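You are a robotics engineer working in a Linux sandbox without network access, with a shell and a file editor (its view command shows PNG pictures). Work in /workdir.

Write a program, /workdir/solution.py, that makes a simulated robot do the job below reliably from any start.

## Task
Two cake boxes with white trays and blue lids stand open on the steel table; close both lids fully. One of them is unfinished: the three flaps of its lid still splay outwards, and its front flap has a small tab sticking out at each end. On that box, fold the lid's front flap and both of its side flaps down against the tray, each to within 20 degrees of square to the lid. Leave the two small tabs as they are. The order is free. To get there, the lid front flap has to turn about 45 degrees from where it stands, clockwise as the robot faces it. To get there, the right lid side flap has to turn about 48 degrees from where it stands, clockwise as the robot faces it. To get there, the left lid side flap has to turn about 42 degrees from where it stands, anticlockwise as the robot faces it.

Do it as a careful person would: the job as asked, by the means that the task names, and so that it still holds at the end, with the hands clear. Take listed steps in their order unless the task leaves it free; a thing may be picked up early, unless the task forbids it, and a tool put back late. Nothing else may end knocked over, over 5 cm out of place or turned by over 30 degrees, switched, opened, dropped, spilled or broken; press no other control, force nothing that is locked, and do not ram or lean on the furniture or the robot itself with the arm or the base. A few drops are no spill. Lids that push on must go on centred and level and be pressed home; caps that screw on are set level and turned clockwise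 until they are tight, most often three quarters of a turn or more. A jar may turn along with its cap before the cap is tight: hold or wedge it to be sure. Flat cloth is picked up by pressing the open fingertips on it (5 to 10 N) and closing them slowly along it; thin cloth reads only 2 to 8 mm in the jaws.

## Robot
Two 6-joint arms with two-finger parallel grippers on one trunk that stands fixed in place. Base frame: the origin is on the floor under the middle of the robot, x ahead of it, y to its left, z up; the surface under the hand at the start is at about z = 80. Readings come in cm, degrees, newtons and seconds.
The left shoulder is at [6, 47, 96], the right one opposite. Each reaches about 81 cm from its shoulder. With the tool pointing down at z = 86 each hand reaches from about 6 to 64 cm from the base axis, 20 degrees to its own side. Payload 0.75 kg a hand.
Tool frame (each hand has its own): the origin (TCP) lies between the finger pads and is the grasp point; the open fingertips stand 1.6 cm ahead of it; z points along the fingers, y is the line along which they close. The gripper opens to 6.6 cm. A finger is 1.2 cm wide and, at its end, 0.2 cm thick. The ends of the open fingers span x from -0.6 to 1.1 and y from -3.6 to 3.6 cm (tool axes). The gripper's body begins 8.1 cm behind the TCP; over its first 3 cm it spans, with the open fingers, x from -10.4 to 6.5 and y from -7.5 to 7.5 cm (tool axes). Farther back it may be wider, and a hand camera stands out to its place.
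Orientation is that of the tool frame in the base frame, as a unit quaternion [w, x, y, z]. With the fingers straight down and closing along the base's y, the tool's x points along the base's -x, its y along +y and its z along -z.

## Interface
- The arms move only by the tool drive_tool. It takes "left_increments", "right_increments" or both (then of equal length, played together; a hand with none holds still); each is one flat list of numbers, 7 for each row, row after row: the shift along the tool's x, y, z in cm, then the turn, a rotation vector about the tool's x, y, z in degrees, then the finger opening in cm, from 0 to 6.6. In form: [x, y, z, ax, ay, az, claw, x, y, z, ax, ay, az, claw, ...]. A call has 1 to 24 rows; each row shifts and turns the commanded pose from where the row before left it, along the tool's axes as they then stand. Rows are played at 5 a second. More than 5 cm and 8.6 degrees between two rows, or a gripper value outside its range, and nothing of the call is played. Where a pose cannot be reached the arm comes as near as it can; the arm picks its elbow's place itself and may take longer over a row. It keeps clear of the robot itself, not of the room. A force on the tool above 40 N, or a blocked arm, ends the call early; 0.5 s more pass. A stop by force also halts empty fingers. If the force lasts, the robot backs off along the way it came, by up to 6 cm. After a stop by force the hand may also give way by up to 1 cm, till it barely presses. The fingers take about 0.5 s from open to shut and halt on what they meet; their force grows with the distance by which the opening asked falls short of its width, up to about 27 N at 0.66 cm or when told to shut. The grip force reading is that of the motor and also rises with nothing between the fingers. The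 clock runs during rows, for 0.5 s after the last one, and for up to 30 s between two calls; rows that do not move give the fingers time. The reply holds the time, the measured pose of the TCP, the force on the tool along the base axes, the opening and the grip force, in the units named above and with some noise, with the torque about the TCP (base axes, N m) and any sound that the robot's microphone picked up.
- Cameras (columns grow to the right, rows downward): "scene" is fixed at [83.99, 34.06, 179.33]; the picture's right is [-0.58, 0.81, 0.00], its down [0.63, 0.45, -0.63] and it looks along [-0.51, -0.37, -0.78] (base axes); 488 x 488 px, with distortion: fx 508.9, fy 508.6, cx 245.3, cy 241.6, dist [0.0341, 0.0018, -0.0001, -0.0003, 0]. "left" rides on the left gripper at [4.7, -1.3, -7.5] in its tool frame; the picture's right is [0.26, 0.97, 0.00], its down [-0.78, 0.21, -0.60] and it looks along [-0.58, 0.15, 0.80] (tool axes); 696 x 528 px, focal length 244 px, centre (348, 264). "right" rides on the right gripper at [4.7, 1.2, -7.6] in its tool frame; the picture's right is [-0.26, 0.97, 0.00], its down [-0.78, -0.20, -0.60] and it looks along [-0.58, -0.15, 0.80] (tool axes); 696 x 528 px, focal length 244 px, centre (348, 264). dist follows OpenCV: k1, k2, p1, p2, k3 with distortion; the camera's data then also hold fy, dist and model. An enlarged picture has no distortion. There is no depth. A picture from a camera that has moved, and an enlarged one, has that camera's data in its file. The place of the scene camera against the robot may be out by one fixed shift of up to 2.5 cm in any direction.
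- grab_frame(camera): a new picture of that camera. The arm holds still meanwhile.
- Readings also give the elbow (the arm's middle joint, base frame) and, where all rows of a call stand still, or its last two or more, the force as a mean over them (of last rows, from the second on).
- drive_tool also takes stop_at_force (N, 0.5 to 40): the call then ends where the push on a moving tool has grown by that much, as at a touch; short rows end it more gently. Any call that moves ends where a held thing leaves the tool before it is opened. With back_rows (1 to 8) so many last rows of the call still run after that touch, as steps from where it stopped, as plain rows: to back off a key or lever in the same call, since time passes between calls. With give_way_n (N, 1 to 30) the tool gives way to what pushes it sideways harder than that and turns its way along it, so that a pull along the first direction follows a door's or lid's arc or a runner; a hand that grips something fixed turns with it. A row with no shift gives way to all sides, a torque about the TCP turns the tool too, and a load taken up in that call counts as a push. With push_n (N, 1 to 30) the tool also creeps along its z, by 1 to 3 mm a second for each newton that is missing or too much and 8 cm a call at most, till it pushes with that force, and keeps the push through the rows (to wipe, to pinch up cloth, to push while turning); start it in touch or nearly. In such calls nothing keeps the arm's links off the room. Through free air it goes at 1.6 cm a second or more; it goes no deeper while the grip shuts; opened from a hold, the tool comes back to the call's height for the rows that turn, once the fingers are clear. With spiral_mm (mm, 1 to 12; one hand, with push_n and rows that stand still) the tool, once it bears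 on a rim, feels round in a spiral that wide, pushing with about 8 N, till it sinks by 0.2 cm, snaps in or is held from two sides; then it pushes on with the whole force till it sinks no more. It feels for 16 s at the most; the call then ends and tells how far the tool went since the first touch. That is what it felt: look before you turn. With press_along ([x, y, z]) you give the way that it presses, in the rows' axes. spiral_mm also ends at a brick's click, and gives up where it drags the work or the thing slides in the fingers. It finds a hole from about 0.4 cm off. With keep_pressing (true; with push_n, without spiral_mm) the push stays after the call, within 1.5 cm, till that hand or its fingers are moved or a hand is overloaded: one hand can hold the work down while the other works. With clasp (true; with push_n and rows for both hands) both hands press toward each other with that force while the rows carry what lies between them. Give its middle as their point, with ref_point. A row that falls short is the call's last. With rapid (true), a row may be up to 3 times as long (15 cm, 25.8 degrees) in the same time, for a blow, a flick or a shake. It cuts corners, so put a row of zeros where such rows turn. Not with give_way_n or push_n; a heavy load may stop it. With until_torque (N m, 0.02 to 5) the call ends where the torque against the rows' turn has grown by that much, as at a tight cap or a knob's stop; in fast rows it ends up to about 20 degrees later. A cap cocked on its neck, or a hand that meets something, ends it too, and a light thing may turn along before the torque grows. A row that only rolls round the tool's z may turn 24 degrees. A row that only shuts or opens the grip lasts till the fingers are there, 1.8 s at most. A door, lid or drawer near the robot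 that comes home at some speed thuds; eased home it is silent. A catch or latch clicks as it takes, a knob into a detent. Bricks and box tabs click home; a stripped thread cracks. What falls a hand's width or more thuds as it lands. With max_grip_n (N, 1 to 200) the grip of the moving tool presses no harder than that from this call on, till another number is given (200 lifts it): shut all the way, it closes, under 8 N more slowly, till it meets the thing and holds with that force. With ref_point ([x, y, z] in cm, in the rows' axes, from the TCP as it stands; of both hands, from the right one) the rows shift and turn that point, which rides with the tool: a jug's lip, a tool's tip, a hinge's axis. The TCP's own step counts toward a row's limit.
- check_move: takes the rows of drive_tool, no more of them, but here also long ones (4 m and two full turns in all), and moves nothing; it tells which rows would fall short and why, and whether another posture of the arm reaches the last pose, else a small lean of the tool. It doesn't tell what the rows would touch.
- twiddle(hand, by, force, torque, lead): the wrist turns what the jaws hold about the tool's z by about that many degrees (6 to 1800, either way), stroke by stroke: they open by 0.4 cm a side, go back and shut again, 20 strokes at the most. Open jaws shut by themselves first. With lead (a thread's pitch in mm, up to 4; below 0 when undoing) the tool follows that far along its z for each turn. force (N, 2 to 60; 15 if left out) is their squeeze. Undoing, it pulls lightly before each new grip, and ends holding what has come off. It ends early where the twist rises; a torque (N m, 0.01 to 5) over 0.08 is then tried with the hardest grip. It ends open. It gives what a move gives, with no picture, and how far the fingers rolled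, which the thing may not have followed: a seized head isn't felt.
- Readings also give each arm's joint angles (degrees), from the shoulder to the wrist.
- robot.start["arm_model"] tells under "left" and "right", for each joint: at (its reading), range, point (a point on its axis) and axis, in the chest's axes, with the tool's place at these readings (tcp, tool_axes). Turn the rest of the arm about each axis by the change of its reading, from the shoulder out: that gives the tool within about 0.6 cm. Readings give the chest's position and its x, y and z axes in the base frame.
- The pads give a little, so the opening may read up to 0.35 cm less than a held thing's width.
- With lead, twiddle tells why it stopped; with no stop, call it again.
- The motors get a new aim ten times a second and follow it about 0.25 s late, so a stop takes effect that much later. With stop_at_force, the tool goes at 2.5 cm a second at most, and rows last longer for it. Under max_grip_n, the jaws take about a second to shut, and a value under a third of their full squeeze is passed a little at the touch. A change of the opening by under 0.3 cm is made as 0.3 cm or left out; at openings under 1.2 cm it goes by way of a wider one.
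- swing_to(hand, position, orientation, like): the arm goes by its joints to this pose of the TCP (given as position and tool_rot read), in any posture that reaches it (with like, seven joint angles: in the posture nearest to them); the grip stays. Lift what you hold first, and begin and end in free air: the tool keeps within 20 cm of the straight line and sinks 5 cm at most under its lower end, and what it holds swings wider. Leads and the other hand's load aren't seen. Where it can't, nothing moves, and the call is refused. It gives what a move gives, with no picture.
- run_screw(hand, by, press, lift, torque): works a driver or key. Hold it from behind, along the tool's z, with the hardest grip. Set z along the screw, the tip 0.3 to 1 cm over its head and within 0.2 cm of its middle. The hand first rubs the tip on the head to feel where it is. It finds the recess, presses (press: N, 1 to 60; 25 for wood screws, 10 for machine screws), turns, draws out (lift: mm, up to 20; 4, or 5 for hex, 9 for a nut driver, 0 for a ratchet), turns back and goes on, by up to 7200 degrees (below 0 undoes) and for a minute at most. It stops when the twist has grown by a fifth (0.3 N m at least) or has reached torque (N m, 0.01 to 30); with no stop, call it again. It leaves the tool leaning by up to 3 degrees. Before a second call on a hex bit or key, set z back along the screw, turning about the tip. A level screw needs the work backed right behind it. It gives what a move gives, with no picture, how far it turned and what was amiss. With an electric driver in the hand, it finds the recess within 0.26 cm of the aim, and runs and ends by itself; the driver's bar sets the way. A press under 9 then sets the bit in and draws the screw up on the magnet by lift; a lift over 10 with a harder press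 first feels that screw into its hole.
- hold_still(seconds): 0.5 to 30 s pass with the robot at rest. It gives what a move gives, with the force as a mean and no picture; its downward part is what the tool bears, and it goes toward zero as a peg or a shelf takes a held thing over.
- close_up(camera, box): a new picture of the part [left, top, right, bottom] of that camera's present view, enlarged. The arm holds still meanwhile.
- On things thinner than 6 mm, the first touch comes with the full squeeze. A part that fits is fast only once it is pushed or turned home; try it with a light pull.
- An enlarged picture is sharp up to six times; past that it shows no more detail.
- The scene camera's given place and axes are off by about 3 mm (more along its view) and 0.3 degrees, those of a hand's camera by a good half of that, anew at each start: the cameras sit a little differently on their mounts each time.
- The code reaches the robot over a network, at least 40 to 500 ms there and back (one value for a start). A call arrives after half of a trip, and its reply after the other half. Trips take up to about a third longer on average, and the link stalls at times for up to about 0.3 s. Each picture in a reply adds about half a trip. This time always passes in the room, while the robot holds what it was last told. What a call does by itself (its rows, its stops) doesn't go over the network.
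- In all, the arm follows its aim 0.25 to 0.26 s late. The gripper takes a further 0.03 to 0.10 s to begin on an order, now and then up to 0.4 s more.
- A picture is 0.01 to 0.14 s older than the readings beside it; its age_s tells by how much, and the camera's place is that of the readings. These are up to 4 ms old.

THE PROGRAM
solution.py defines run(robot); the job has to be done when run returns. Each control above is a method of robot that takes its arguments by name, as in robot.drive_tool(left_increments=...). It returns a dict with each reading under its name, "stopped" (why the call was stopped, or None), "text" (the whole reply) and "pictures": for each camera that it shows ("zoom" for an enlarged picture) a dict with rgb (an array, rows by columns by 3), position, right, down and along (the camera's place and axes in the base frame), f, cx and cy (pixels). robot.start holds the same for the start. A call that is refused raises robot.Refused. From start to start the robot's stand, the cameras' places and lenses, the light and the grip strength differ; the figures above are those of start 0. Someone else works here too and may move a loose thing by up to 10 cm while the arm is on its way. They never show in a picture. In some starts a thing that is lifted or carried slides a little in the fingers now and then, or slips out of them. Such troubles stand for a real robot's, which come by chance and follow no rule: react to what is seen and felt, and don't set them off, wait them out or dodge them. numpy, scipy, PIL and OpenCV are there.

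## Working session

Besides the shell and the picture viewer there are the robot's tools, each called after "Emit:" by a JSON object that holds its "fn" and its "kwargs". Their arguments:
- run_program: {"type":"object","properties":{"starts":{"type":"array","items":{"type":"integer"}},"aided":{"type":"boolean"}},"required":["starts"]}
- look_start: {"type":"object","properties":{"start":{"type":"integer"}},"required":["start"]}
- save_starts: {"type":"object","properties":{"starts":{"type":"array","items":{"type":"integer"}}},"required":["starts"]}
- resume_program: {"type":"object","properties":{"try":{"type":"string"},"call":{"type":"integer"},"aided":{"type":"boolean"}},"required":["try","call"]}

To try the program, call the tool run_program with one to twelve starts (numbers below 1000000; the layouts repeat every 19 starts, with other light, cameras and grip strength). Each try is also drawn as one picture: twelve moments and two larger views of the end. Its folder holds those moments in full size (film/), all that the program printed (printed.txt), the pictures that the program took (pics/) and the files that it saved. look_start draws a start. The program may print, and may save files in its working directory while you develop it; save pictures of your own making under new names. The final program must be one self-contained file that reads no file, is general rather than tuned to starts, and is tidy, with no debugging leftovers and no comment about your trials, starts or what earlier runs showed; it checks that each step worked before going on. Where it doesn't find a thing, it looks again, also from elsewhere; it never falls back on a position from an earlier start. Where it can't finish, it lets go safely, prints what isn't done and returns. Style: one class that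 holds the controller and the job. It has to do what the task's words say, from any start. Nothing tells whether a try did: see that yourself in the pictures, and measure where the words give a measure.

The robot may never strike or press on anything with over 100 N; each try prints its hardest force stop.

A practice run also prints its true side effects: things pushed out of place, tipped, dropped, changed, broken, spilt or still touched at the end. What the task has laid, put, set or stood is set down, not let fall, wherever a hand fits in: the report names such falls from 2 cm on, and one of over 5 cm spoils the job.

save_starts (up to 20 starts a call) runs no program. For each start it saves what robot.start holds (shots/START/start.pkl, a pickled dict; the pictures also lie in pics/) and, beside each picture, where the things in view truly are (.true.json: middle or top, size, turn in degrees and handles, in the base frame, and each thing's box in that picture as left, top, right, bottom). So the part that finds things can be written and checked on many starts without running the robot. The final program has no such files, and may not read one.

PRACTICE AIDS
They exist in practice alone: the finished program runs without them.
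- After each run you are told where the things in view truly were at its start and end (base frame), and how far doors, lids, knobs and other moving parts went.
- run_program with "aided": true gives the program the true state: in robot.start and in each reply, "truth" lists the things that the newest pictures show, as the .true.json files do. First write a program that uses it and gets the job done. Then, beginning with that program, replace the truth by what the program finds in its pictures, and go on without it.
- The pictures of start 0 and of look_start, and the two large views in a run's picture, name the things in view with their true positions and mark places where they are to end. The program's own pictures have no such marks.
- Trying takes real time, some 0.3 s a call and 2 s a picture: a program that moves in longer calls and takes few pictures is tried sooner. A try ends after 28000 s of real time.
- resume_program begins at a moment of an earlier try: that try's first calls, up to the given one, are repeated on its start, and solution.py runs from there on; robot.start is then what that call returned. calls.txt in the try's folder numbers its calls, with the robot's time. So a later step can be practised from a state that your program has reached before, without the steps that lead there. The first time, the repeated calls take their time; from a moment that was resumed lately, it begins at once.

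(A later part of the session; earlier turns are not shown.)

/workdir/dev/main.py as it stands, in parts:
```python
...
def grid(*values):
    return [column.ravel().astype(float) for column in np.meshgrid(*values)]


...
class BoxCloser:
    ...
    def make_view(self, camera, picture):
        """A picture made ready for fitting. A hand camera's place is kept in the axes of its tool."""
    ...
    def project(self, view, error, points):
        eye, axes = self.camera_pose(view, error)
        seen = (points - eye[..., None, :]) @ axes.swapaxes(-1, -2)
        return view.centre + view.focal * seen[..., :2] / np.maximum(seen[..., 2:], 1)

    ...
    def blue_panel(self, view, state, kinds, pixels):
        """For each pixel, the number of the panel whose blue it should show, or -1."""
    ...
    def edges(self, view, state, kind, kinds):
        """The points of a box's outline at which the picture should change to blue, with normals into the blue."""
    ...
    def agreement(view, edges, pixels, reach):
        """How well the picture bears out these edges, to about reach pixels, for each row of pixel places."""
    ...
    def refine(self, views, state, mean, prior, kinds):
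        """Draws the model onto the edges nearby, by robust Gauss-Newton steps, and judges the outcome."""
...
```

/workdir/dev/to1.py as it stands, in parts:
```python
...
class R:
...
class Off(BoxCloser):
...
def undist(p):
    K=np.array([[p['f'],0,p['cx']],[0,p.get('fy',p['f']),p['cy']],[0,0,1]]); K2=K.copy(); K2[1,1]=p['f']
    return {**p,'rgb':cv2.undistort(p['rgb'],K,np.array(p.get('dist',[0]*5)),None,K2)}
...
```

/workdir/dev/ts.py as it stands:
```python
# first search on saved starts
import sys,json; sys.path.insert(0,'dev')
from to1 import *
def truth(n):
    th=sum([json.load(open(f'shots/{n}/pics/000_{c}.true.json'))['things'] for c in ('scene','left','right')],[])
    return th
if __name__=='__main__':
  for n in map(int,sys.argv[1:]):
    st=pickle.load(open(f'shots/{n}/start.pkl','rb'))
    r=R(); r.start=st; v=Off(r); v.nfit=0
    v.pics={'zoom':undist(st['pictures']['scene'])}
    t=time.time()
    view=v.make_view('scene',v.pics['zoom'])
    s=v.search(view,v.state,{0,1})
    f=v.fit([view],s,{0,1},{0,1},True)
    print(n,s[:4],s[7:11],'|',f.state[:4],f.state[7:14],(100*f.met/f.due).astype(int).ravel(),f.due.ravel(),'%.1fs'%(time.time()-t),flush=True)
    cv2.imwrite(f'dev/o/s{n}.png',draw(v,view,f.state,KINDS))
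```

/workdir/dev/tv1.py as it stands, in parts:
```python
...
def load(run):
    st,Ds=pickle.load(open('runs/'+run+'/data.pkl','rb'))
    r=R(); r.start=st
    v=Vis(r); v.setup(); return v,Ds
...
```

```bash
cd /workdir && cat > /tmp/t.py <<'E'
import sys; sys.path.insert(0,'dev')
from ts import *
ims=[];bs=[]
N=list(range(19))+list(range(100,140))
for n in N:
    st=pickle.load(open(f'shots/{n}/start.pkl','rb'))
    T={t['name']:t for t in truth(n)}
    print(n,np.array(st['pictures']['scene']['position']),T['box lid']['pivot'],T['box lid']['now'],T['lid']['pivot'],T['lid']['now'],np.array(st['left_position']),np.array(st['right_position']))
    if n>=100:
        im=st['pictures']['scene']['rgb']; ims.append(cv2.resize(im[:,:,::-1],(244,244),interpolation=cv2.INTER_AREA))
        rgb=cv2.GaussianBlur(im.astype(np.float32),(0,0),0.7); b=np.log(rgb[...,2]+15)-1.3*np.log(rgb[...,0]+15)
        bs.append(cv2.resize(np.clip((b+2.2)*120,0,255).astype(np.uint8),(244,244),interpolation=cv2.INTER_AREA))
cv2.imwrite('dev/o/t.png',np.vstack([np.hstack(ims[i:i+8]) for i in range(0,40,8)]))
cv2.imwrite('dev/o/t2.png',np.vstack([np.hstack(bs[i:i+8]) for i in range(0,40,8)]))
E
python /tmp/t.py
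```

```text
0 [ 84.   34.1 179.3] [50.8, 19.0, 88.0] 59.6 [66.7, -13.0, 88.0] 53.1 [ 39.7  47.  113.3] [ 29.8 -19.1 113.7]
1 [ 72.3  52.7 201.5] [45.8, 24.0, 88.0] 59.6 [61.7, -8.0, 88.0] 53.1 [ 28.1   7.5 113.6] [ 25.6 -13.6 113.7]
2 [ 62.4  38.  173. ] [45.8, 29.0, 88.0] 59.6 [61.7, -3.0, 88.0] 53.1 [ 26.1  12.7 113.7] [ 26.6 -11.6 113.7]
3 [ 66.   42.8 166.7] [50.8, 19.0, 88.0] 59.6 [66.7, -13.0, 88.0] 53.1 [ 28.1   7.4 113.6] [ 26.1 -12.5 113.7]
4 [ 61.2  36.9 172.2] [45.8, 24.0, 88.0] 59.6 [61.7, -8.0, 88.0] 53.1 [ 27.   10.8 113.6] [ 26.6 -11.5 116.2]
5 [ 94.5   8.3 153.8] [45.8, 29.0, 88.0] 59.6 [61.7, -3.0, 88.0] 53.1 [ 25.9  13.2 113.7] [ 28.   -7.6 113.6]
6 [ 87.6 -24.6 164.8] [50.8, 19.0, 88.0] 59.6 [66.7, -13.0, 88.0] 53.1 [ 28.2   7.2 113.6] [ 30.6 -17.9 113.6]
7 [ 61.3  67.5 196.3] [45.8, 24.0, 88.0] 59.6 [61.7, -8.0, 88.0] 53.1 [ 27.7   8.8 113.6] [ 26.6 -11.6 115.7]
8 [ 86.5  59.8 191.4] [45.8, 29.0, 88.0] 59.6 [61.7, -3.0, 88.0] 53.1 [ 30.7  17.7 113.7] [ 26.6 -11.6 113.7]
9 [ 78.3  79.4 232.9] [50.8, 19.0, 88.0] 59.6 [66.7, -13.0, 88.0] 53.1 [ 28.    7.7 113.6] [ 25.7 -13.5 113.7]
10 [ 57.   67.5 197.7] [45.8, 24.0, 88.0] 59.6 [61.7, -8.0, 88.0] 53.1 [ 26.7  11.3 113.7] [ 26.8 -11.1 113.7]
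11 [ 56.7  44.2 172.2] [45.8, 29.0, 88.0] 59.6 [61.7, -3.0, 88.0] 53.1 [ 30.9  17.4 113.7] [ 28.2  -7.1 113.6]
12 [ 90.   11.2 159.2] [45.8, 24.0, 88.0] 59.6 [61.7, -8.0, 88.0] 53.1 [ 28.    7.8 113.6] [ 31.1 -17.  113.7]
13 [ 92.8  21.7 153.4] [45.8, 29.0, 88.0] 59.6 [61.7, -3.0, 88.0] 53.1 [ 29.9  19.  116.4] [ 27.5  -9.4 113.6]
14 [ 48.6  47.6 170.2] [45.8, 24.0, 88.0] 59.6 [61.7, -8.0, 88.0] 53.1 [ 27.2  10.2 113.6] [ 26.8 -11.  113.6]
15 [ 81.5  27.5 164.3] [45.8, 29.0, 88.0] 59.6 [61.7, -3.0, 88.0] 53.1 [ 29.9  19.  113.7] [ 27.5  -9.3 113.6]
16 [ 76.1  34.8 163.6] [45.8, 24.0, 88.0] 59.6 [61.7, -8.0, 88.0] 53.1 [ 26.2  12.4 113.6] [ 30.9 -17.3 113.7]
17 [ 82.6  25.9 163.8] [45.8, 29.0, 88.0] 59.6 [61.7, -3.0, 88.0] 53.1 [ 26.6  11.6 113.6] [ 28.   -7.6 113.6]
18 [ 60.5  51.8 164.9] [45.8, 29.0, 88.0] 59.6 [61.7, -3.0, 88.0] 53.1 [ 25.9  13.2 113.7] [ 26.5 -11.7 113.7]
100 [ 91.9 -17.  151.6] [45.8, 29.0, 88.0] 59.6 [61.7, -3.0, 88.0] 53.1 [ 27.   10.8 113.7] [ 28.3  -6.6 113.6]
101 [ 92.  -29.9 157.6] [50.8, 19.0, 88.0] 59.6 [66.7, -13.0, 88.0] 53.1 [ 27.7   8.7 113.6] [ 26.2 -12.5 113.6]
102 [ 64.1  32.5 173.1] [45.8, 24.0, 88.0] 59.6 [61.7, -8.0, 88.0] 53.1 [ 27.4   9.7 113.7] [ 26.9 -11.1 113.6]
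103 [ 92.1   2.1 157. ] [45.8, 29.0, 88.0] 59.6 [61.7, -3.0, 88.0] 53.1 [ 25.7  13.5 116.5] [ 27.7  -8.8 113.6]
104 [ 67.7  41.4 166.9] [50.8, 19.0, 88.0] 59.6 [66.7, -13.0, 88.0] 53.1 [ 28.3   7.  113.5] [ 29.7 -19.2 113.7]
105 [ 71.8  60.4 197. ] [45.8, 24.0, 88.0] 59.6 [61.7, -8.0, 88.0] 53.1 [ 27.4   9.6 113.7] [ 26.8 -11.1 113.7]
106 [ 62.2  66.2 199.7] [45.8, 29.0, 88.0] 59.6 [61.7, -3.0, 88.0] 53.1 [ 26.9  10.9 113.7] [ 27.8  -8.5 113.6]
107 [ 85.   78.7 230.2] [45.8, 24.0, 88.0] 59.6 [61.7, -8.0, 88.0] 53.1 [ 27.   10.8 113.7] [ 26.3 -12.2 113.6]
108 [ 92.1  11.9 156.7] [45.8, 29.0, 88.0] 59.6 [61.7, -3.0, 88.0] 53.1 [ 30.6  17.9 116.2] [ 26.9 -10.8 113.6]
109 [ 85.   81.4 228.4] [45.8, 24.0, 88.0] 59.6 [61.7, -8.0, 88.0] 53.1 [ 27.3   9.9 113.6] [ 27.1 -10.2 113.6]
110 [ 63.9  73.8 193.4] [45.8, 29.0, 88.0] 59.6 [61.7, -3.0, 88.0] 53.1 [ 31.2  16.8 113.7] [ 27.8  -8.3 113.6]
111 [ 70.   39.6 165.2] [45.8, 24.0, 88.0] 59.6 [61.7, -8.0, 88.0] 53.1 [ 27.7   8.6 113.6] [ 26.4 -12.  116.1]
112 [ 86.7  27.9 158.7] [45.8, 29.0, 88.0] 59.6 [61.7, -3.0, 88.0] 53.1 [ 30.4  18.4 113.7] [ 28.3  -6.7 113.6]
113 [ 48.   47.  173.5] [45.8, 29.0, 88.0] 59.6 [61.7, -3.0, 88.0] 53.1 [ 26.5  11.9 113.7] [ 27.6  -9.  113.6]
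114 [ 85.8  22.1 165.3] [50.8, 19.0, 88.0] 59.6 [66.7, -13.0, 88.0] 53.1 [ 27.4   9.6 113.5] [ 29.3 -20.  113.8]
115 [ 61.   47.  165.4] [45.8, 24.0, 88.0] 59.6 [61.7, -8.0, 88.0] 53.1 [ 26.5  11.8 113.7] [ 25.9 -13.  113.7]
116 [ 82.3  23.8 164.8] [45.8, 29.0, 88.0] 59.6 [61.7, -3.0, 88.0] 53.1 [ 26.6  11.6 113.7] [ 28.2  -7.  113.6]
117 [ 91.7  -8.2 164.8] [50.8, 19.0, 88.0] 59.6 [66.7, -13.0, 88.0] 53.1 [ 28.    7.7 113.5] [ 29.5 -19.7 113.7]
118 [ 91.3  85.1 222.6] [45.8, 24.0, 88.0] 59.6 [61.7, -8.0, 88.0] 53.1 [ 27.8   8.5 113.6] [ 26.3 -12.1 113.7]
119 [ 62.6  51.8 163.7] [45.8, 29.0, 88.0] 59.6 [61.7, -3.0, 88.0] 53.1 [ 26.5  11.9 113.6] [ 26.8 -11.1 113.7]
120 [ 76.9  59.4 196. ] [50.8, 19.0, 88.0] 59.6 [66.7, -13.0, 88.0] 53.1 [ 28.3   6.7 113.6] [ 25.9 -13.  113.6]
121 [ 51.3  46.6 170. ] [45.8, 24.0, 88.0] 59.6 [61.7, -8.0, 88.0] 53.1 [ 27.9   8.1 113.6] [ 26.8 -11.1 113.6]
122 [ 58.3  43.5 171.9] [45.8, 29.0, 88.0] 59.6 [61.7, -3.0, 88.0] 53.1 [ 30.5  18.1 113.7] [ 27.7  -8.5 113.6]
123 [ 71.8  52.6 202.7] [50.8, 19.0, 88.0] 59.6 [66.7, -13.0, 88.0] 53.1 [ 27.6   9.1 113.6] [ 30.  -18.9 113.6]
124 [ 92.6  12.9 155.5] [45.8, 24.0, 88.0] 59.6 [61.7, -8.0, 88.0] 53.1 [ 27.6   8.8 113.6] [ 27.3  -9.8 113.6]
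125 [ 91.    2.1 158.3] [45.8, 29.0, 88.0] 59.6 [61.7, -3.0, 88.0] 53.1 [ 25.7  13.5 113.7] [ 27.8  -8.4 113.6]
126 [ 92.3 -26.  148.9] [45.8, 24.0, 88.0] 59.6 [61.7, -8.0, 88.0] 53.1 [ 27.7   8.7 113.6] [ 26.1 -12.7 113.6]
127 [ 64.4  34.6 173.6] [45.8, 29.0, 88.0] 59.6 [61.7, -3.0, 88.0] 53.1 [ 26.9  11.1 113.6] [ 26.6 -11.5 113.6]
128 [ 54.1  40.1 173.4] [45.8, 24.0, 88.0] 59.6 [61.7, -8.0, 88.0] 53.1 [ 26.5  11.9 113.7] [ 25.4 -13.9 116.7]
129 [ 84.6   8.9 165.5] [45.8, 29.0, 88.0] 59.6 [61.7, -3.0, 88.0] 53.1 [ 30.7  17.7 113.7] [ 27.5  -9.2 113.6]
130 [ 87.9  10.7 161.8] [45.8, 24.0, 88.0] 59.6 [61.7, -8.0, 88.0] 53.1 [ 26.4  12.  113.6] [ 31.1 -17.1 113.7]
131 [ 53.5  46.4 172.1] [45.8, 29.0, 88.0] 59.6 [61.7, -3.0, 88.0] 53.1 [ 30.6  18.  113.7] [ 26.9 -10.9 113.7]
132 [ 89.8  -0.7 159.6] [45.8, 29.0, 88.0] 59.6 [61.7, -3.0, 88.0] 53.1 [ 26.6  11.6 113.7] [ 27.1 -10.4 113.6]
133 [ 70.   39.9 166.7] [50.8, 19.0, 88.0] 59.6 [66.7, -13.0, 88.0] 53.1 [ 28.2   7.1 113.6] [ 26.2 -12.4 113.7]
134 [ 61.   40.2 170.3] [45.8, 24.0, 88.0] 59.6 [61.7, -8.0, 88.0] 53.1 [ 27.8   8.6 113.7] [ 31.2 -16.7 113.7]
135 [ 63.9  43.2 169.2] [45.8, 29.0, 88.0] 59.6 [61.7, -3.0, 88.0] 53.1 [ 30.7  17.8 116.6] [ 26.8 -11.1 113.7]
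136 [ 65.4  44.  166.1] [50.8, 19.0, 88.0] 59.6 [66.7, -13.0, 88.0] 53.1 [ 27.3  10.  113.6] [ 25.7 -13.5 113.7]
137 [ 90.2 -27.5 151.1] [45.8, 24.0, 88.0] 59.6 [61.7, -8.0, 88.0] 53.1 [ 27.5   9.4 113.6] [ 26.2 -12.2 113.7]
138 [ 77.7  65.9 192.7] [45.8, 29.0, 88.0] 59.6 [61.7, -3.0, 88.0] 53.1 [ 30.5  18.2 113.7] [ 28.2  -6.9 113.7]
139 [ 97.2   5.1 158.2] [50.8, 19.0, 88.0] 59.6 [66.7, -13.0, 88.0] 53.1 [ 28.1   7.6 113.6] [ 26.2 -12.4 113.6]
```

View /workdir/dev/o/t.png

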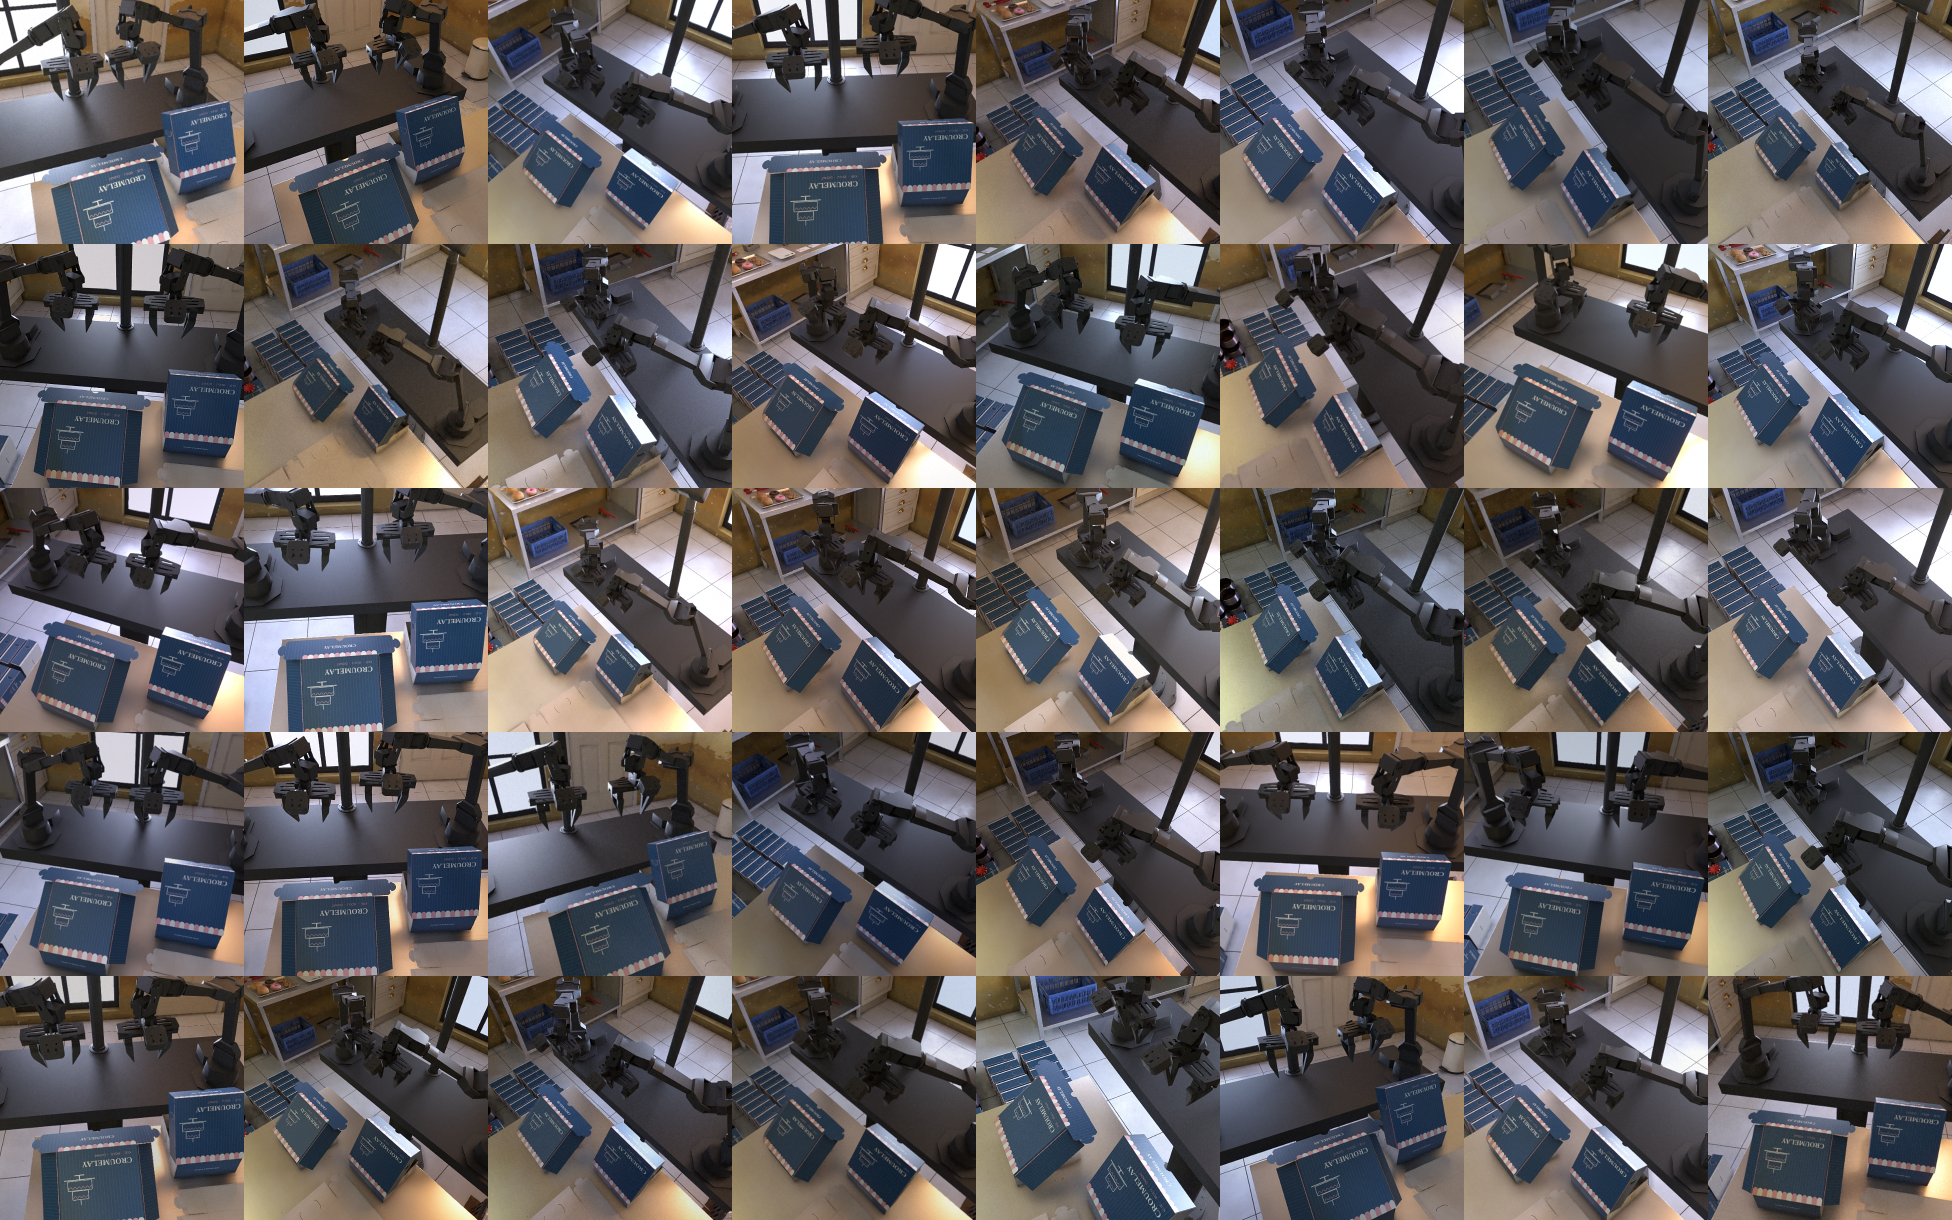

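```bash
cd /workdir && cat > /tmp/t.py <<'E'
import sys; sys.path.insert(0,'dev')
from ts import *
np.set_printoptions(precision=2,suppress=True,linewidth=220)
N=list(range(19))+list(range(100,140))
out={}
for n in N:
    st=pickle.load(open(f'shots/{n}/start.pkl','rb'))
    T={t['name']:t for t in truth(n)}
    r=R(); r.start=st; v=Off(r); v.nfit=0
    view=v.make_view('scene',undist(st['pictures']['scene']))
    s=v.state.copy(); s[:4]=T['box lid']['pivot'][0]-9.8,T['box lid']['pivot'][1],0,59.6; s[7:11]=T['lid']['pivot'][0]-9.8,T['lid']['pivot'][1],0,36
    sh=np.stack(grid(*[np.arange(-2.5,2.6,.5)]*3),1); sh=sh[np.linalg.norm(sh,axis=1)<2.9]
    es=[v.edges(view,s,k,KINDS) for k in KINDS]
    s[ERROR['scene']]=sh[np.argmax(sum(v.agreement(view,e,v.project(view,sh,e.points),3) for e in es))]
    P=np.eye(30)*1e4; P[15:18,15:18]=np.eye(3)*.3; P[[0,1,2,3,7,8,9,10],[0,1,2,3,7,8,9,10]]=4
    f=v.refine([view],s,s,P,{0,1}); s=f.state; out[n]=s
    px=np.stack(np.meshgrid(np.arange(0,488,3),np.arange(0,488,3)),-1).astype(float)
    own=v.blue_panel(view,s,KINDS,px); b=view.blueness[::3,::3]; fr=view.free[::3,::3]>.5
    ring=(cv2.dilate((own>=0).astype(np.uint8),np.ones((15,15)))>0)&(cv2.dilate((own>=0).astype(np.uint8),np.ones((3,3)))==0)&fr
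    print(n,s[15:18],(100*f.met/f.due).astype(int).ravel(),'lidA',np.percentile(b[own==0],[20,50]),'lidB',np.percentile(b[own==8],[20,50]),'ring',np.percentile(b[ring],[50,80,90]),'all',np.percentile(b,[50,90,95,98]))
pickle.dump(out,open('dev/true0.pkl','wb'))
E
python /tmp/t.py
```

```text
0 [0.57 0.7  0.87] [79 94] lidA [-0.65 -0.34] lidB [-0.93 -0.77] ring [-1.52 -1.34 -1.05] all [-1.42 -0.75 -0.62 -0.33]
1 [-1.38 -0.67  0.91] [83 90] lidA [-0.52 -0.27] lidB [-0.81 -0.61] ring [-1.46 -1.12 -0.96] all [-1.17 -0.61 -0.43 -0.27]
2 [ 1.16 -0.46  1.39] [88 85] lidA [-1.07 -0.82] lidB [-1.19 -1.07] ring [-1.83 -1.48 -1.25] all [-1.6  -0.93 -0.81 -0.76]
3 [1.18 0.51 1.08] [92 87] lidA [-0.93 -0.73] lidB [-1.09 -0.98] ring [-1.67 -1.42 -1.21] all [-1.57 -0.95 -0.77 -0.64]
4 [ 1.09 -0.08  0.79] [88 87] lidA [-0.48 -0.29] lidB [-0.83 -0.72] ring [-1.47 -1.17 -0.97] all [-1.26 -0.71 -0.48 -0.3 ]
5 [-1.2   0.28  1.92] [73 98] lidA [-0.95 -0.68] lidB [-1.08 -0.99] ring [-1.61 -1.29 -1.25] all [-1.37 -0.91 -0.76 -0.64]
6 [0.44 1.17 0.87] [97 97] lidA [-0.66 -0.46] lidB [-0.88 -0.75] ring [-1.62 -1.46 -1.3 ] all [-1.39 -0.76 -0.64 -0.44]
7 [ 0.25 -0.95  0.22] [92 88] lidA [-0.99 -0.84] lidB [-1.01 -0.88] ring [-1.71 -1.32 -1.13] all [-1.5  -0.87 -0.8  -0.71]
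8 [-1.34 -1.8  -0.16] [85 92] lidA [-0.83 -0.62] lidB [-1.06 -0.95] ring [-1.67 -1.48 -1.33] all [-1.47 -0.85 -0.68 -0.55]
9 [ 0.52 -0.55  0.32] [96 89] lidA [-0.89 -0.66] lidB [-0.94 -0.78] ring [-1.63 -1.29 -1.11] all [-1.47 -1.01 -0.75 -0.64]
10 [-0.97  0.3   0.36] [92 83] lidA [-0.97 -0.76] lidB [-1.11 -0.96] ring [-1.71 -1.32 -1.19] all [-1.41 -0.95 -0.76 -0.69]
11 [-0.28  0.58  0.88] [86 83] lidA [-0.77 -0.56] lidB [-0.94 -0.8 ] ring [-1.61 -1.29 -1.11] all [-1.4  -0.81 -0.64 -0.55]
12 [0.8  1.17 0.98] [90 97] lidA [-0.81 -0.6 ] lidB [-1.09 -0.99] ring [-1.51 -1.29 -1.16] all [-1.33 -0.83 -0.63 -0.52]
13 [-0.83 -0.4   0.56] [86 93] lidA [-0.76 -0.53] lidB [-0.86 -0.73] ring [-1.35 -1.09 -1.  ] all [-1.18 -0.66 -0.55 -0.47]
14 [-1.27  0.91  0.82] [84 87] lidA [-0.92 -0.71] lidB [-1.05 -0.89] ring [-1.66 -1.25 -1.15] all [-1.41 -0.9  -0.77 -0.66]
15 [-1.05  0.58  0.82] [85 92] lidA [-1.02 -0.69] lidB [-1.05 -0.95] ring [-1.68 -1.55 -1.38] all [-1.44 -0.88 -0.77 -0.6 ]
16 [-1.5  -0.17  0.84] [94 82] lidA [-0.86 -0.67] lidB [-0.99 -0.88] ring [-1.64 -1.46 -1.34] all [-1.38 -0.79 -0.67 -0.61]
17 [-1.15  0.22  0.8 ] [92 94] lidA [-0.94 -0.62] lidB [-1.   -0.86] ring [-1.64 -1.42 -1.28] all [-1.34 -0.82 -0.71 -0.53]
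18 [ 0.8  -0.26  0.94] [74 85] lidA [-0.84 -0.59] lidB [-1.05 -0.91] ring [-1.56 -1.19 -1.07] all [-1.32 -0.87 -0.64 -0.52]
100 [-0.78  1.    0.97] [94 90] lidA [-0.81 -0.6 ] lidB [-0.99 -0.84] ring [-1.61 -1.23 -1.2 ] all [-1.42 -0.81 -0.7  -0.56]
101 [-1.47  1.44  1.33] [97 97] lidA [-0.73 -0.57] lidB [-0.92 -0.8 ] ring [-1.63 -1.48 -1.28] all [-1.47 -0.79 -0.69 -0.55]
102 [-0.81 -0.89  1.47] [86 87] lidA [-0.76 -0.43] lidB [-0.99 -0.82] ring [-1.6  -1.27 -1.07] all [-1.38 -0.8  -0.59 -0.43]
103 [-0.99  0.18  1.04] [96 97] lidA [-0.69 -0.53] lidB [-0.95 -0.83] ring [-1.54 -1.18 -1.12] all [-1.28 -0.75 -0.61 -0.47]
104 [ 1.53 -1.39  0.93] [91 87] lidA [-0.87 -0.66] lidB [-0.99 -0.83] ring [-1.62 -1.37 -1.16] all [-1.46 -0.83 -0.73 -0.63]
105 [-0.57 -0.91  1.08] [84 87] lidA [-0.75 -0.54] lidB [-0.96 -0.83] ring [-1.55 -1.21 -1.07] all [-1.27 -0.76 -0.59 -0.49]
106 [0.66 0.89 1.1 ] [87 85] lidA [-0.72 -0.48] lidB [-0.86 -0.69] ring [-1.53 -1.13 -1.04] all [-1.27 -0.71 -0.56 -0.47]
107 [-0.47 -0.46  0.93] [89 90] lidA [-0.81 -0.61] lidB [-0.99 -0.85] ring [-1.54 -1.23 -1.1 ] all [-1.42 -0.94 -0.68 -0.54]
108 [-0.88 -0.47  0.38] [93 96] lidA [-0.64 -0.48] lidB [-0.89 -0.74] ring [-1.44 -1.12 -1.03] all [-1.23 -0.67 -0.53 -0.42]
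109 [ 0.8  -0.52  0.26] [95 78] lidA [-1.03 -0.83] lidB [-1.07 -0.9 ] ring [-1.67 -1.4  -1.22] all [-1.55 -1.04 -0.83 -0.71]
110 [ 1.17 -0.8   1.03] [75 82] lidA [-0.97 -0.79] lidB [-1.04 -0.93] ring [-1.58 -1.15 -1.04] all [-1.33 -0.89 -0.69 -0.6 ]
111 [-0.67 -0.87  1.71] [86 90] lidA [-0.89 -0.72] lidB [-1.07 -0.93] ring [-1.71 -1.46 -1.33] all [-1.53 -0.88 -0.78 -0.69]
112 [-0.06  1.45  1.25] [84 93] lidA [-0.68 -0.47] lidB [-0.85 -0.72] ring [-1.4  -1.14 -1.02] all [-1.2  -0.66 -0.53 -0.4 ]
113 [0.19 1.12 0.87] [79 84] lidA [-0.99 -0.74] lidB [-1.12 -0.94] ring [-1.71 -1.32 -1.21] all [-1.43 -0.94 -0.81 -0.71]
114 [ 0.76 -0.24  0.55] [89 89] lidA [-0.91 -0.58] lidB [-1.03 -0.89] ring [-1.68 -1.54 -1.32] all [-1.49 -0.84 -0.75 -0.52]
115 [-1.02 -1.39  0.81] [86 83] lidA [-0.62 -0.48] lidB [-0.87 -0.73] ring [-1.54 -1.24 -1.07] all [-1.34 -0.79 -0.58 -0.45]
116 [-1.4  -0.12  1.46] [88 90] lidA [-0.8 -0.5] lidB [-0.98 -0.86] ring [-1.58 -1.36 -1.25] all [-1.31 -0.81 -0.68 -0.45]
117 [-0.6  -0.77  0.55] [96 98] lidA [-0.62 -0.43] lidB [-0.97 -0.85] ring [-1.55 -1.41 -1.27] all [-1.26 -0.75 -0.56 -0.39]
118 [-1.68 -2.09  0.87] [86 87] lidA [-1.07 -0.84] lidB [-1.18 -1.02] ring [-1.74 -1.45 -1.26] all [-1.64 -1.14 -0.88 -0.75]
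119 [ 1.38 -1.25  1.05] [81 88] lidA [-0.93 -0.75] lidB [-1.07 -0.96] ring [-1.69 -1.41 -1.22] all [-1.49 -0.9  -0.77 -0.69]
120 [ 0.44 -1.38  0.78] [67 89] lidA [-0.96 -0.73] lidB [-1.08 -0.94] ring [-1.79 -1.5  -1.25] all [-1.56 -0.95 -0.83 -0.69]
121 [ 0.85 -0.06  1.58] [82 87] lidA [-0.78 -0.58] lidB [-1.   -0.91] ring [-1.54 -1.14 -1.03] all [-1.3  -0.86 -0.61 -0.51]
122 [-1.93  0.26  1.51] [68 88] lidA [-1.   -0.71] lidB [-1.21 -1.09] ring [-1.68 -1.32 -1.18] all [-1.43 -0.87 -0.71 -0.62]
123 [0.01 0.45 1.23] [82 87] lidA [-0.85 -0.66] lidB [-1.02 -0.87] ring [-1.66 -1.3  -1.17] all [-1.4  -0.85 -0.7  -0.61]
124 [0.75 0.87 1.09] [85 93] lidA [-0.68 -0.49] lidB [-0.98 -0.85] ring [-1.4  -1.09 -1.02] all [-1.2  -0.72 -0.47 -0.4 ]
125 [0.5  0.56 1.11] [98 95] lidA [-0.6  -0.45] lidB [-0.97 -0.83] ring [-1.52 -1.19 -1.11] all [-1.27 -0.72 -0.54 -0.4 ]
126 [ 0.31 -0.72  0.97] [93 90] lidA [-0.91 -0.78] lidB [-0.92 -0.86] ring [-1.47 -1.13 -1.07] all [-1.33 -0.82 -0.72 -0.65]
127 [-0.01 -1.14  1.08] [89 88] lidA [-0.55 -0.3 ] lidB [-0.97 -0.85] ring [-1.51 -1.15 -0.98] all [-1.23 -0.67 -0.44 -0.28]
128 [-1.57 -1.61  0.59] [78 87] lidA [-0.78 -0.56] lidB [-0.99 -0.84] ring [-1.68 -1.28 -1.16] all [-1.45 -0.82 -0.69 -0.58]
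129 [1.22 1.17 1.03] [94 97] lidA [-0.81 -0.52] lidB [-1.04 -0.91] ring [-1.73 -1.52 -1.37] all [-1.41 -0.87 -0.72 -0.49]
130 [-1.22 -0.86  0.8 ] [92 96] lidA [-0.69 -0.47] lidB [-0.98 -0.84] ring [-1.47 -1.28 -1.13] all [-1.26 -0.74 -0.56 -0.4 ]
131 [-0.18 -1.22  1.05] [80 80] lidA [-0.75 -0.57] lidB [-1.04 -0.95] ring [-1.58 -1.15 -1.04] all [-1.27 -0.82 -0.59 -0.49]
132 [-1.11 -0.84  0.72] [98 97] lidA [-0.69 -0.52] lidB [-1.08 -0.95] ring [-1.54 -1.31 -1.19] all [-1.28 -0.8  -0.6  -0.47]
133 [0.51 0.98 0.66] [83 87] lidA [-0.95 -0.71] lidB [-1.16 -1.08] ring [-1.65 -1.39 -1.18] all [-1.49 -0.91 -0.72 -0.63]
134 [-0.76  0.45  1.15] [84 85] lidA [-0.74 -0.56] lidB [-0.98 -0.88] ring [-1.57 -1.27 -1.05] all [-1.41 -0.83 -0.61 -0.51]
135 [ 0.67 -0.23  1.09] [81 87] lidA [-0.84 -0.53] lidB [-1.05 -0.88] ring [-1.63 -1.37 -1.17] all [-1.41 -0.83 -0.67 -0.5 ]
136 [-0.85 -0.1   1.26] [83 84] lidA [-0.83 -0.67] lidB [-0.98 -0.91] ring [-1.59 -1.26 -1.07] all [-1.26 -0.68 -0.61 -0.53]
137 [-0.97  1.34  1.1 ] [95 97] lidA [-0.66 -0.52] lidB [-0.74 -0.64] ring [-1.45 -1.02 -0.98] all [-1.3  -0.63 -0.58 -0.49]
138 [-0.68 -0.26  0.4 ] [83 89] lidA [-0.87 -0.62] lidB [-1.04 -0.9 ] ring [-1.63 -1.31 -1.16] all [-1.36 -0.85 -0.68 -0.55]
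139 [ 0.86 -0.01  0.62] [93 93] lidA [-0.87 -0.65] lidB [-1.06 -0.95] ring [-1.57 -1.44 -1.29] all [-1.38 -0.86 -0.72 -0.6 ]
```

```bash
cd /workdir && cat > /tmp/t.py <<'E'
import sys; sys.path.insert(0,'dev')
from ts import *
np.set_printoptions(precision=2,suppress=True,linewidth=220)
S=pickle.load(open('dev/true0.pkl','rb'))
rows={};ims=[]
for n,s in S.items():
    st=pickle.load(open(f'shots/{n}/start.pkl','rb'))
    r=R(); r.start=st; v=Off(r); v.nfit=0
    view=v.make_view('scene',undist(st['pictures']['scene']))
    px=np.stack(np.meshgrid(np.arange(0,488,3),np.arange(0,488,3)),-1).astype(float)
    own=v.blue_panel(view,s,KINDS,px); fr=view.free[::3,::3]>.5
    L=np.log(view.rgb+15)
    ring=(cv2.dilate((own>=0).astype(np.uint8),np.ones((15,15)))>0)&(cv2.dilate((own>=0).astype(np.uint8),np.ones((3,3)))==0)&fr
    for name,B in (('B-R',L[...,2]-L[...,0]),('(B+G)/2-R',(L[...,2]+L[...,1])/2-L[...,0]),('G-R',L[...,1]-L[...,0])):
        b=B[::3,::3]
        rows.setdefault(name,[]).append(np.r_[np.percentile(b[own==0],[20,50]),np.percentile(b[own==8],[20,50]),np.percentile(b[own>8],[20,50]),np.percentile(b[ring],[50,80,90]),np.median(b)])
    if n>=100: ims.append(cv2.resize((np.clip(((L[...,2]+L[...,1])/2-L[...,0]-0.15)/0.1,-1,1)*127+128).astype(np.uint8),(244,244),interpolation=cv2.INTER_AREA))
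for k,v in rows.items():
    print(k); print(np.percentile(v,[0,10,50,90,100],axis=0))
cv2.imwrite('dev/o/t.png',np.vstack([np.hstack(ims[i:i+8]) for i in range(0,40,8)]))
E
python /tmp/t.py
```

```text
B-R
[[ 0.17  0.33  0.1   0.2   0.09  0.21 -0.31 -0.1  -0.   -0.2 ]
 [ 0.25  0.43  0.19  0.3   0.15  0.32 -0.22 -0.03  0.03 -0.13]
 [ 0.42  0.57  0.27  0.37  0.3   0.43 -0.13  0.05  0.11 -0.  ]
 [ 0.57  0.7   0.36  0.48  0.45  0.57 -0.03  0.14  0.21  0.07]
 [ 0.66  0.84  0.43  0.58  0.53  0.63  0.02  0.18  0.26  0.14]]
(B+G)/2-R
[[ 0.11  0.24  0.08  0.16  0.04  0.17 -0.24 -0.09 -0.02 -0.15]
 [ 0.18  0.31  0.14  0.23  0.1   0.24 -0.17 -0.05  0.01 -0.11]
 [ 0.3   0.43  0.21  0.28  0.22  0.32 -0.11  0.02  0.06 -0.02]
 [ 0.41  0.52  0.28  0.37  0.32  0.44 -0.04  0.08  0.13  0.03]
 [ 0.48  0.62  0.33  0.43  0.39  0.47  0.02  0.11  0.16  0.08]]
G-R
[[ 0.04  0.14  0.05  0.12 -0.01  0.11 -0.17 -0.08 -0.04 -0.12]
 [ 0.1   0.2   0.1   0.16  0.05  0.13 -0.12 -0.05 -0.02 -0.09]
 [ 0.18  0.28  0.14  0.2   0.12  0.21 -0.09 -0.01  0.01 -0.03]
 [ 0.25  0.36  0.2   0.25  0.19  0.29 -0.04  0.03  0.06  0.  ]
 [ 0.3   0.4   0.23  0.29  0.25  0.33  0.01  0.06  0.08  0.04]]
```

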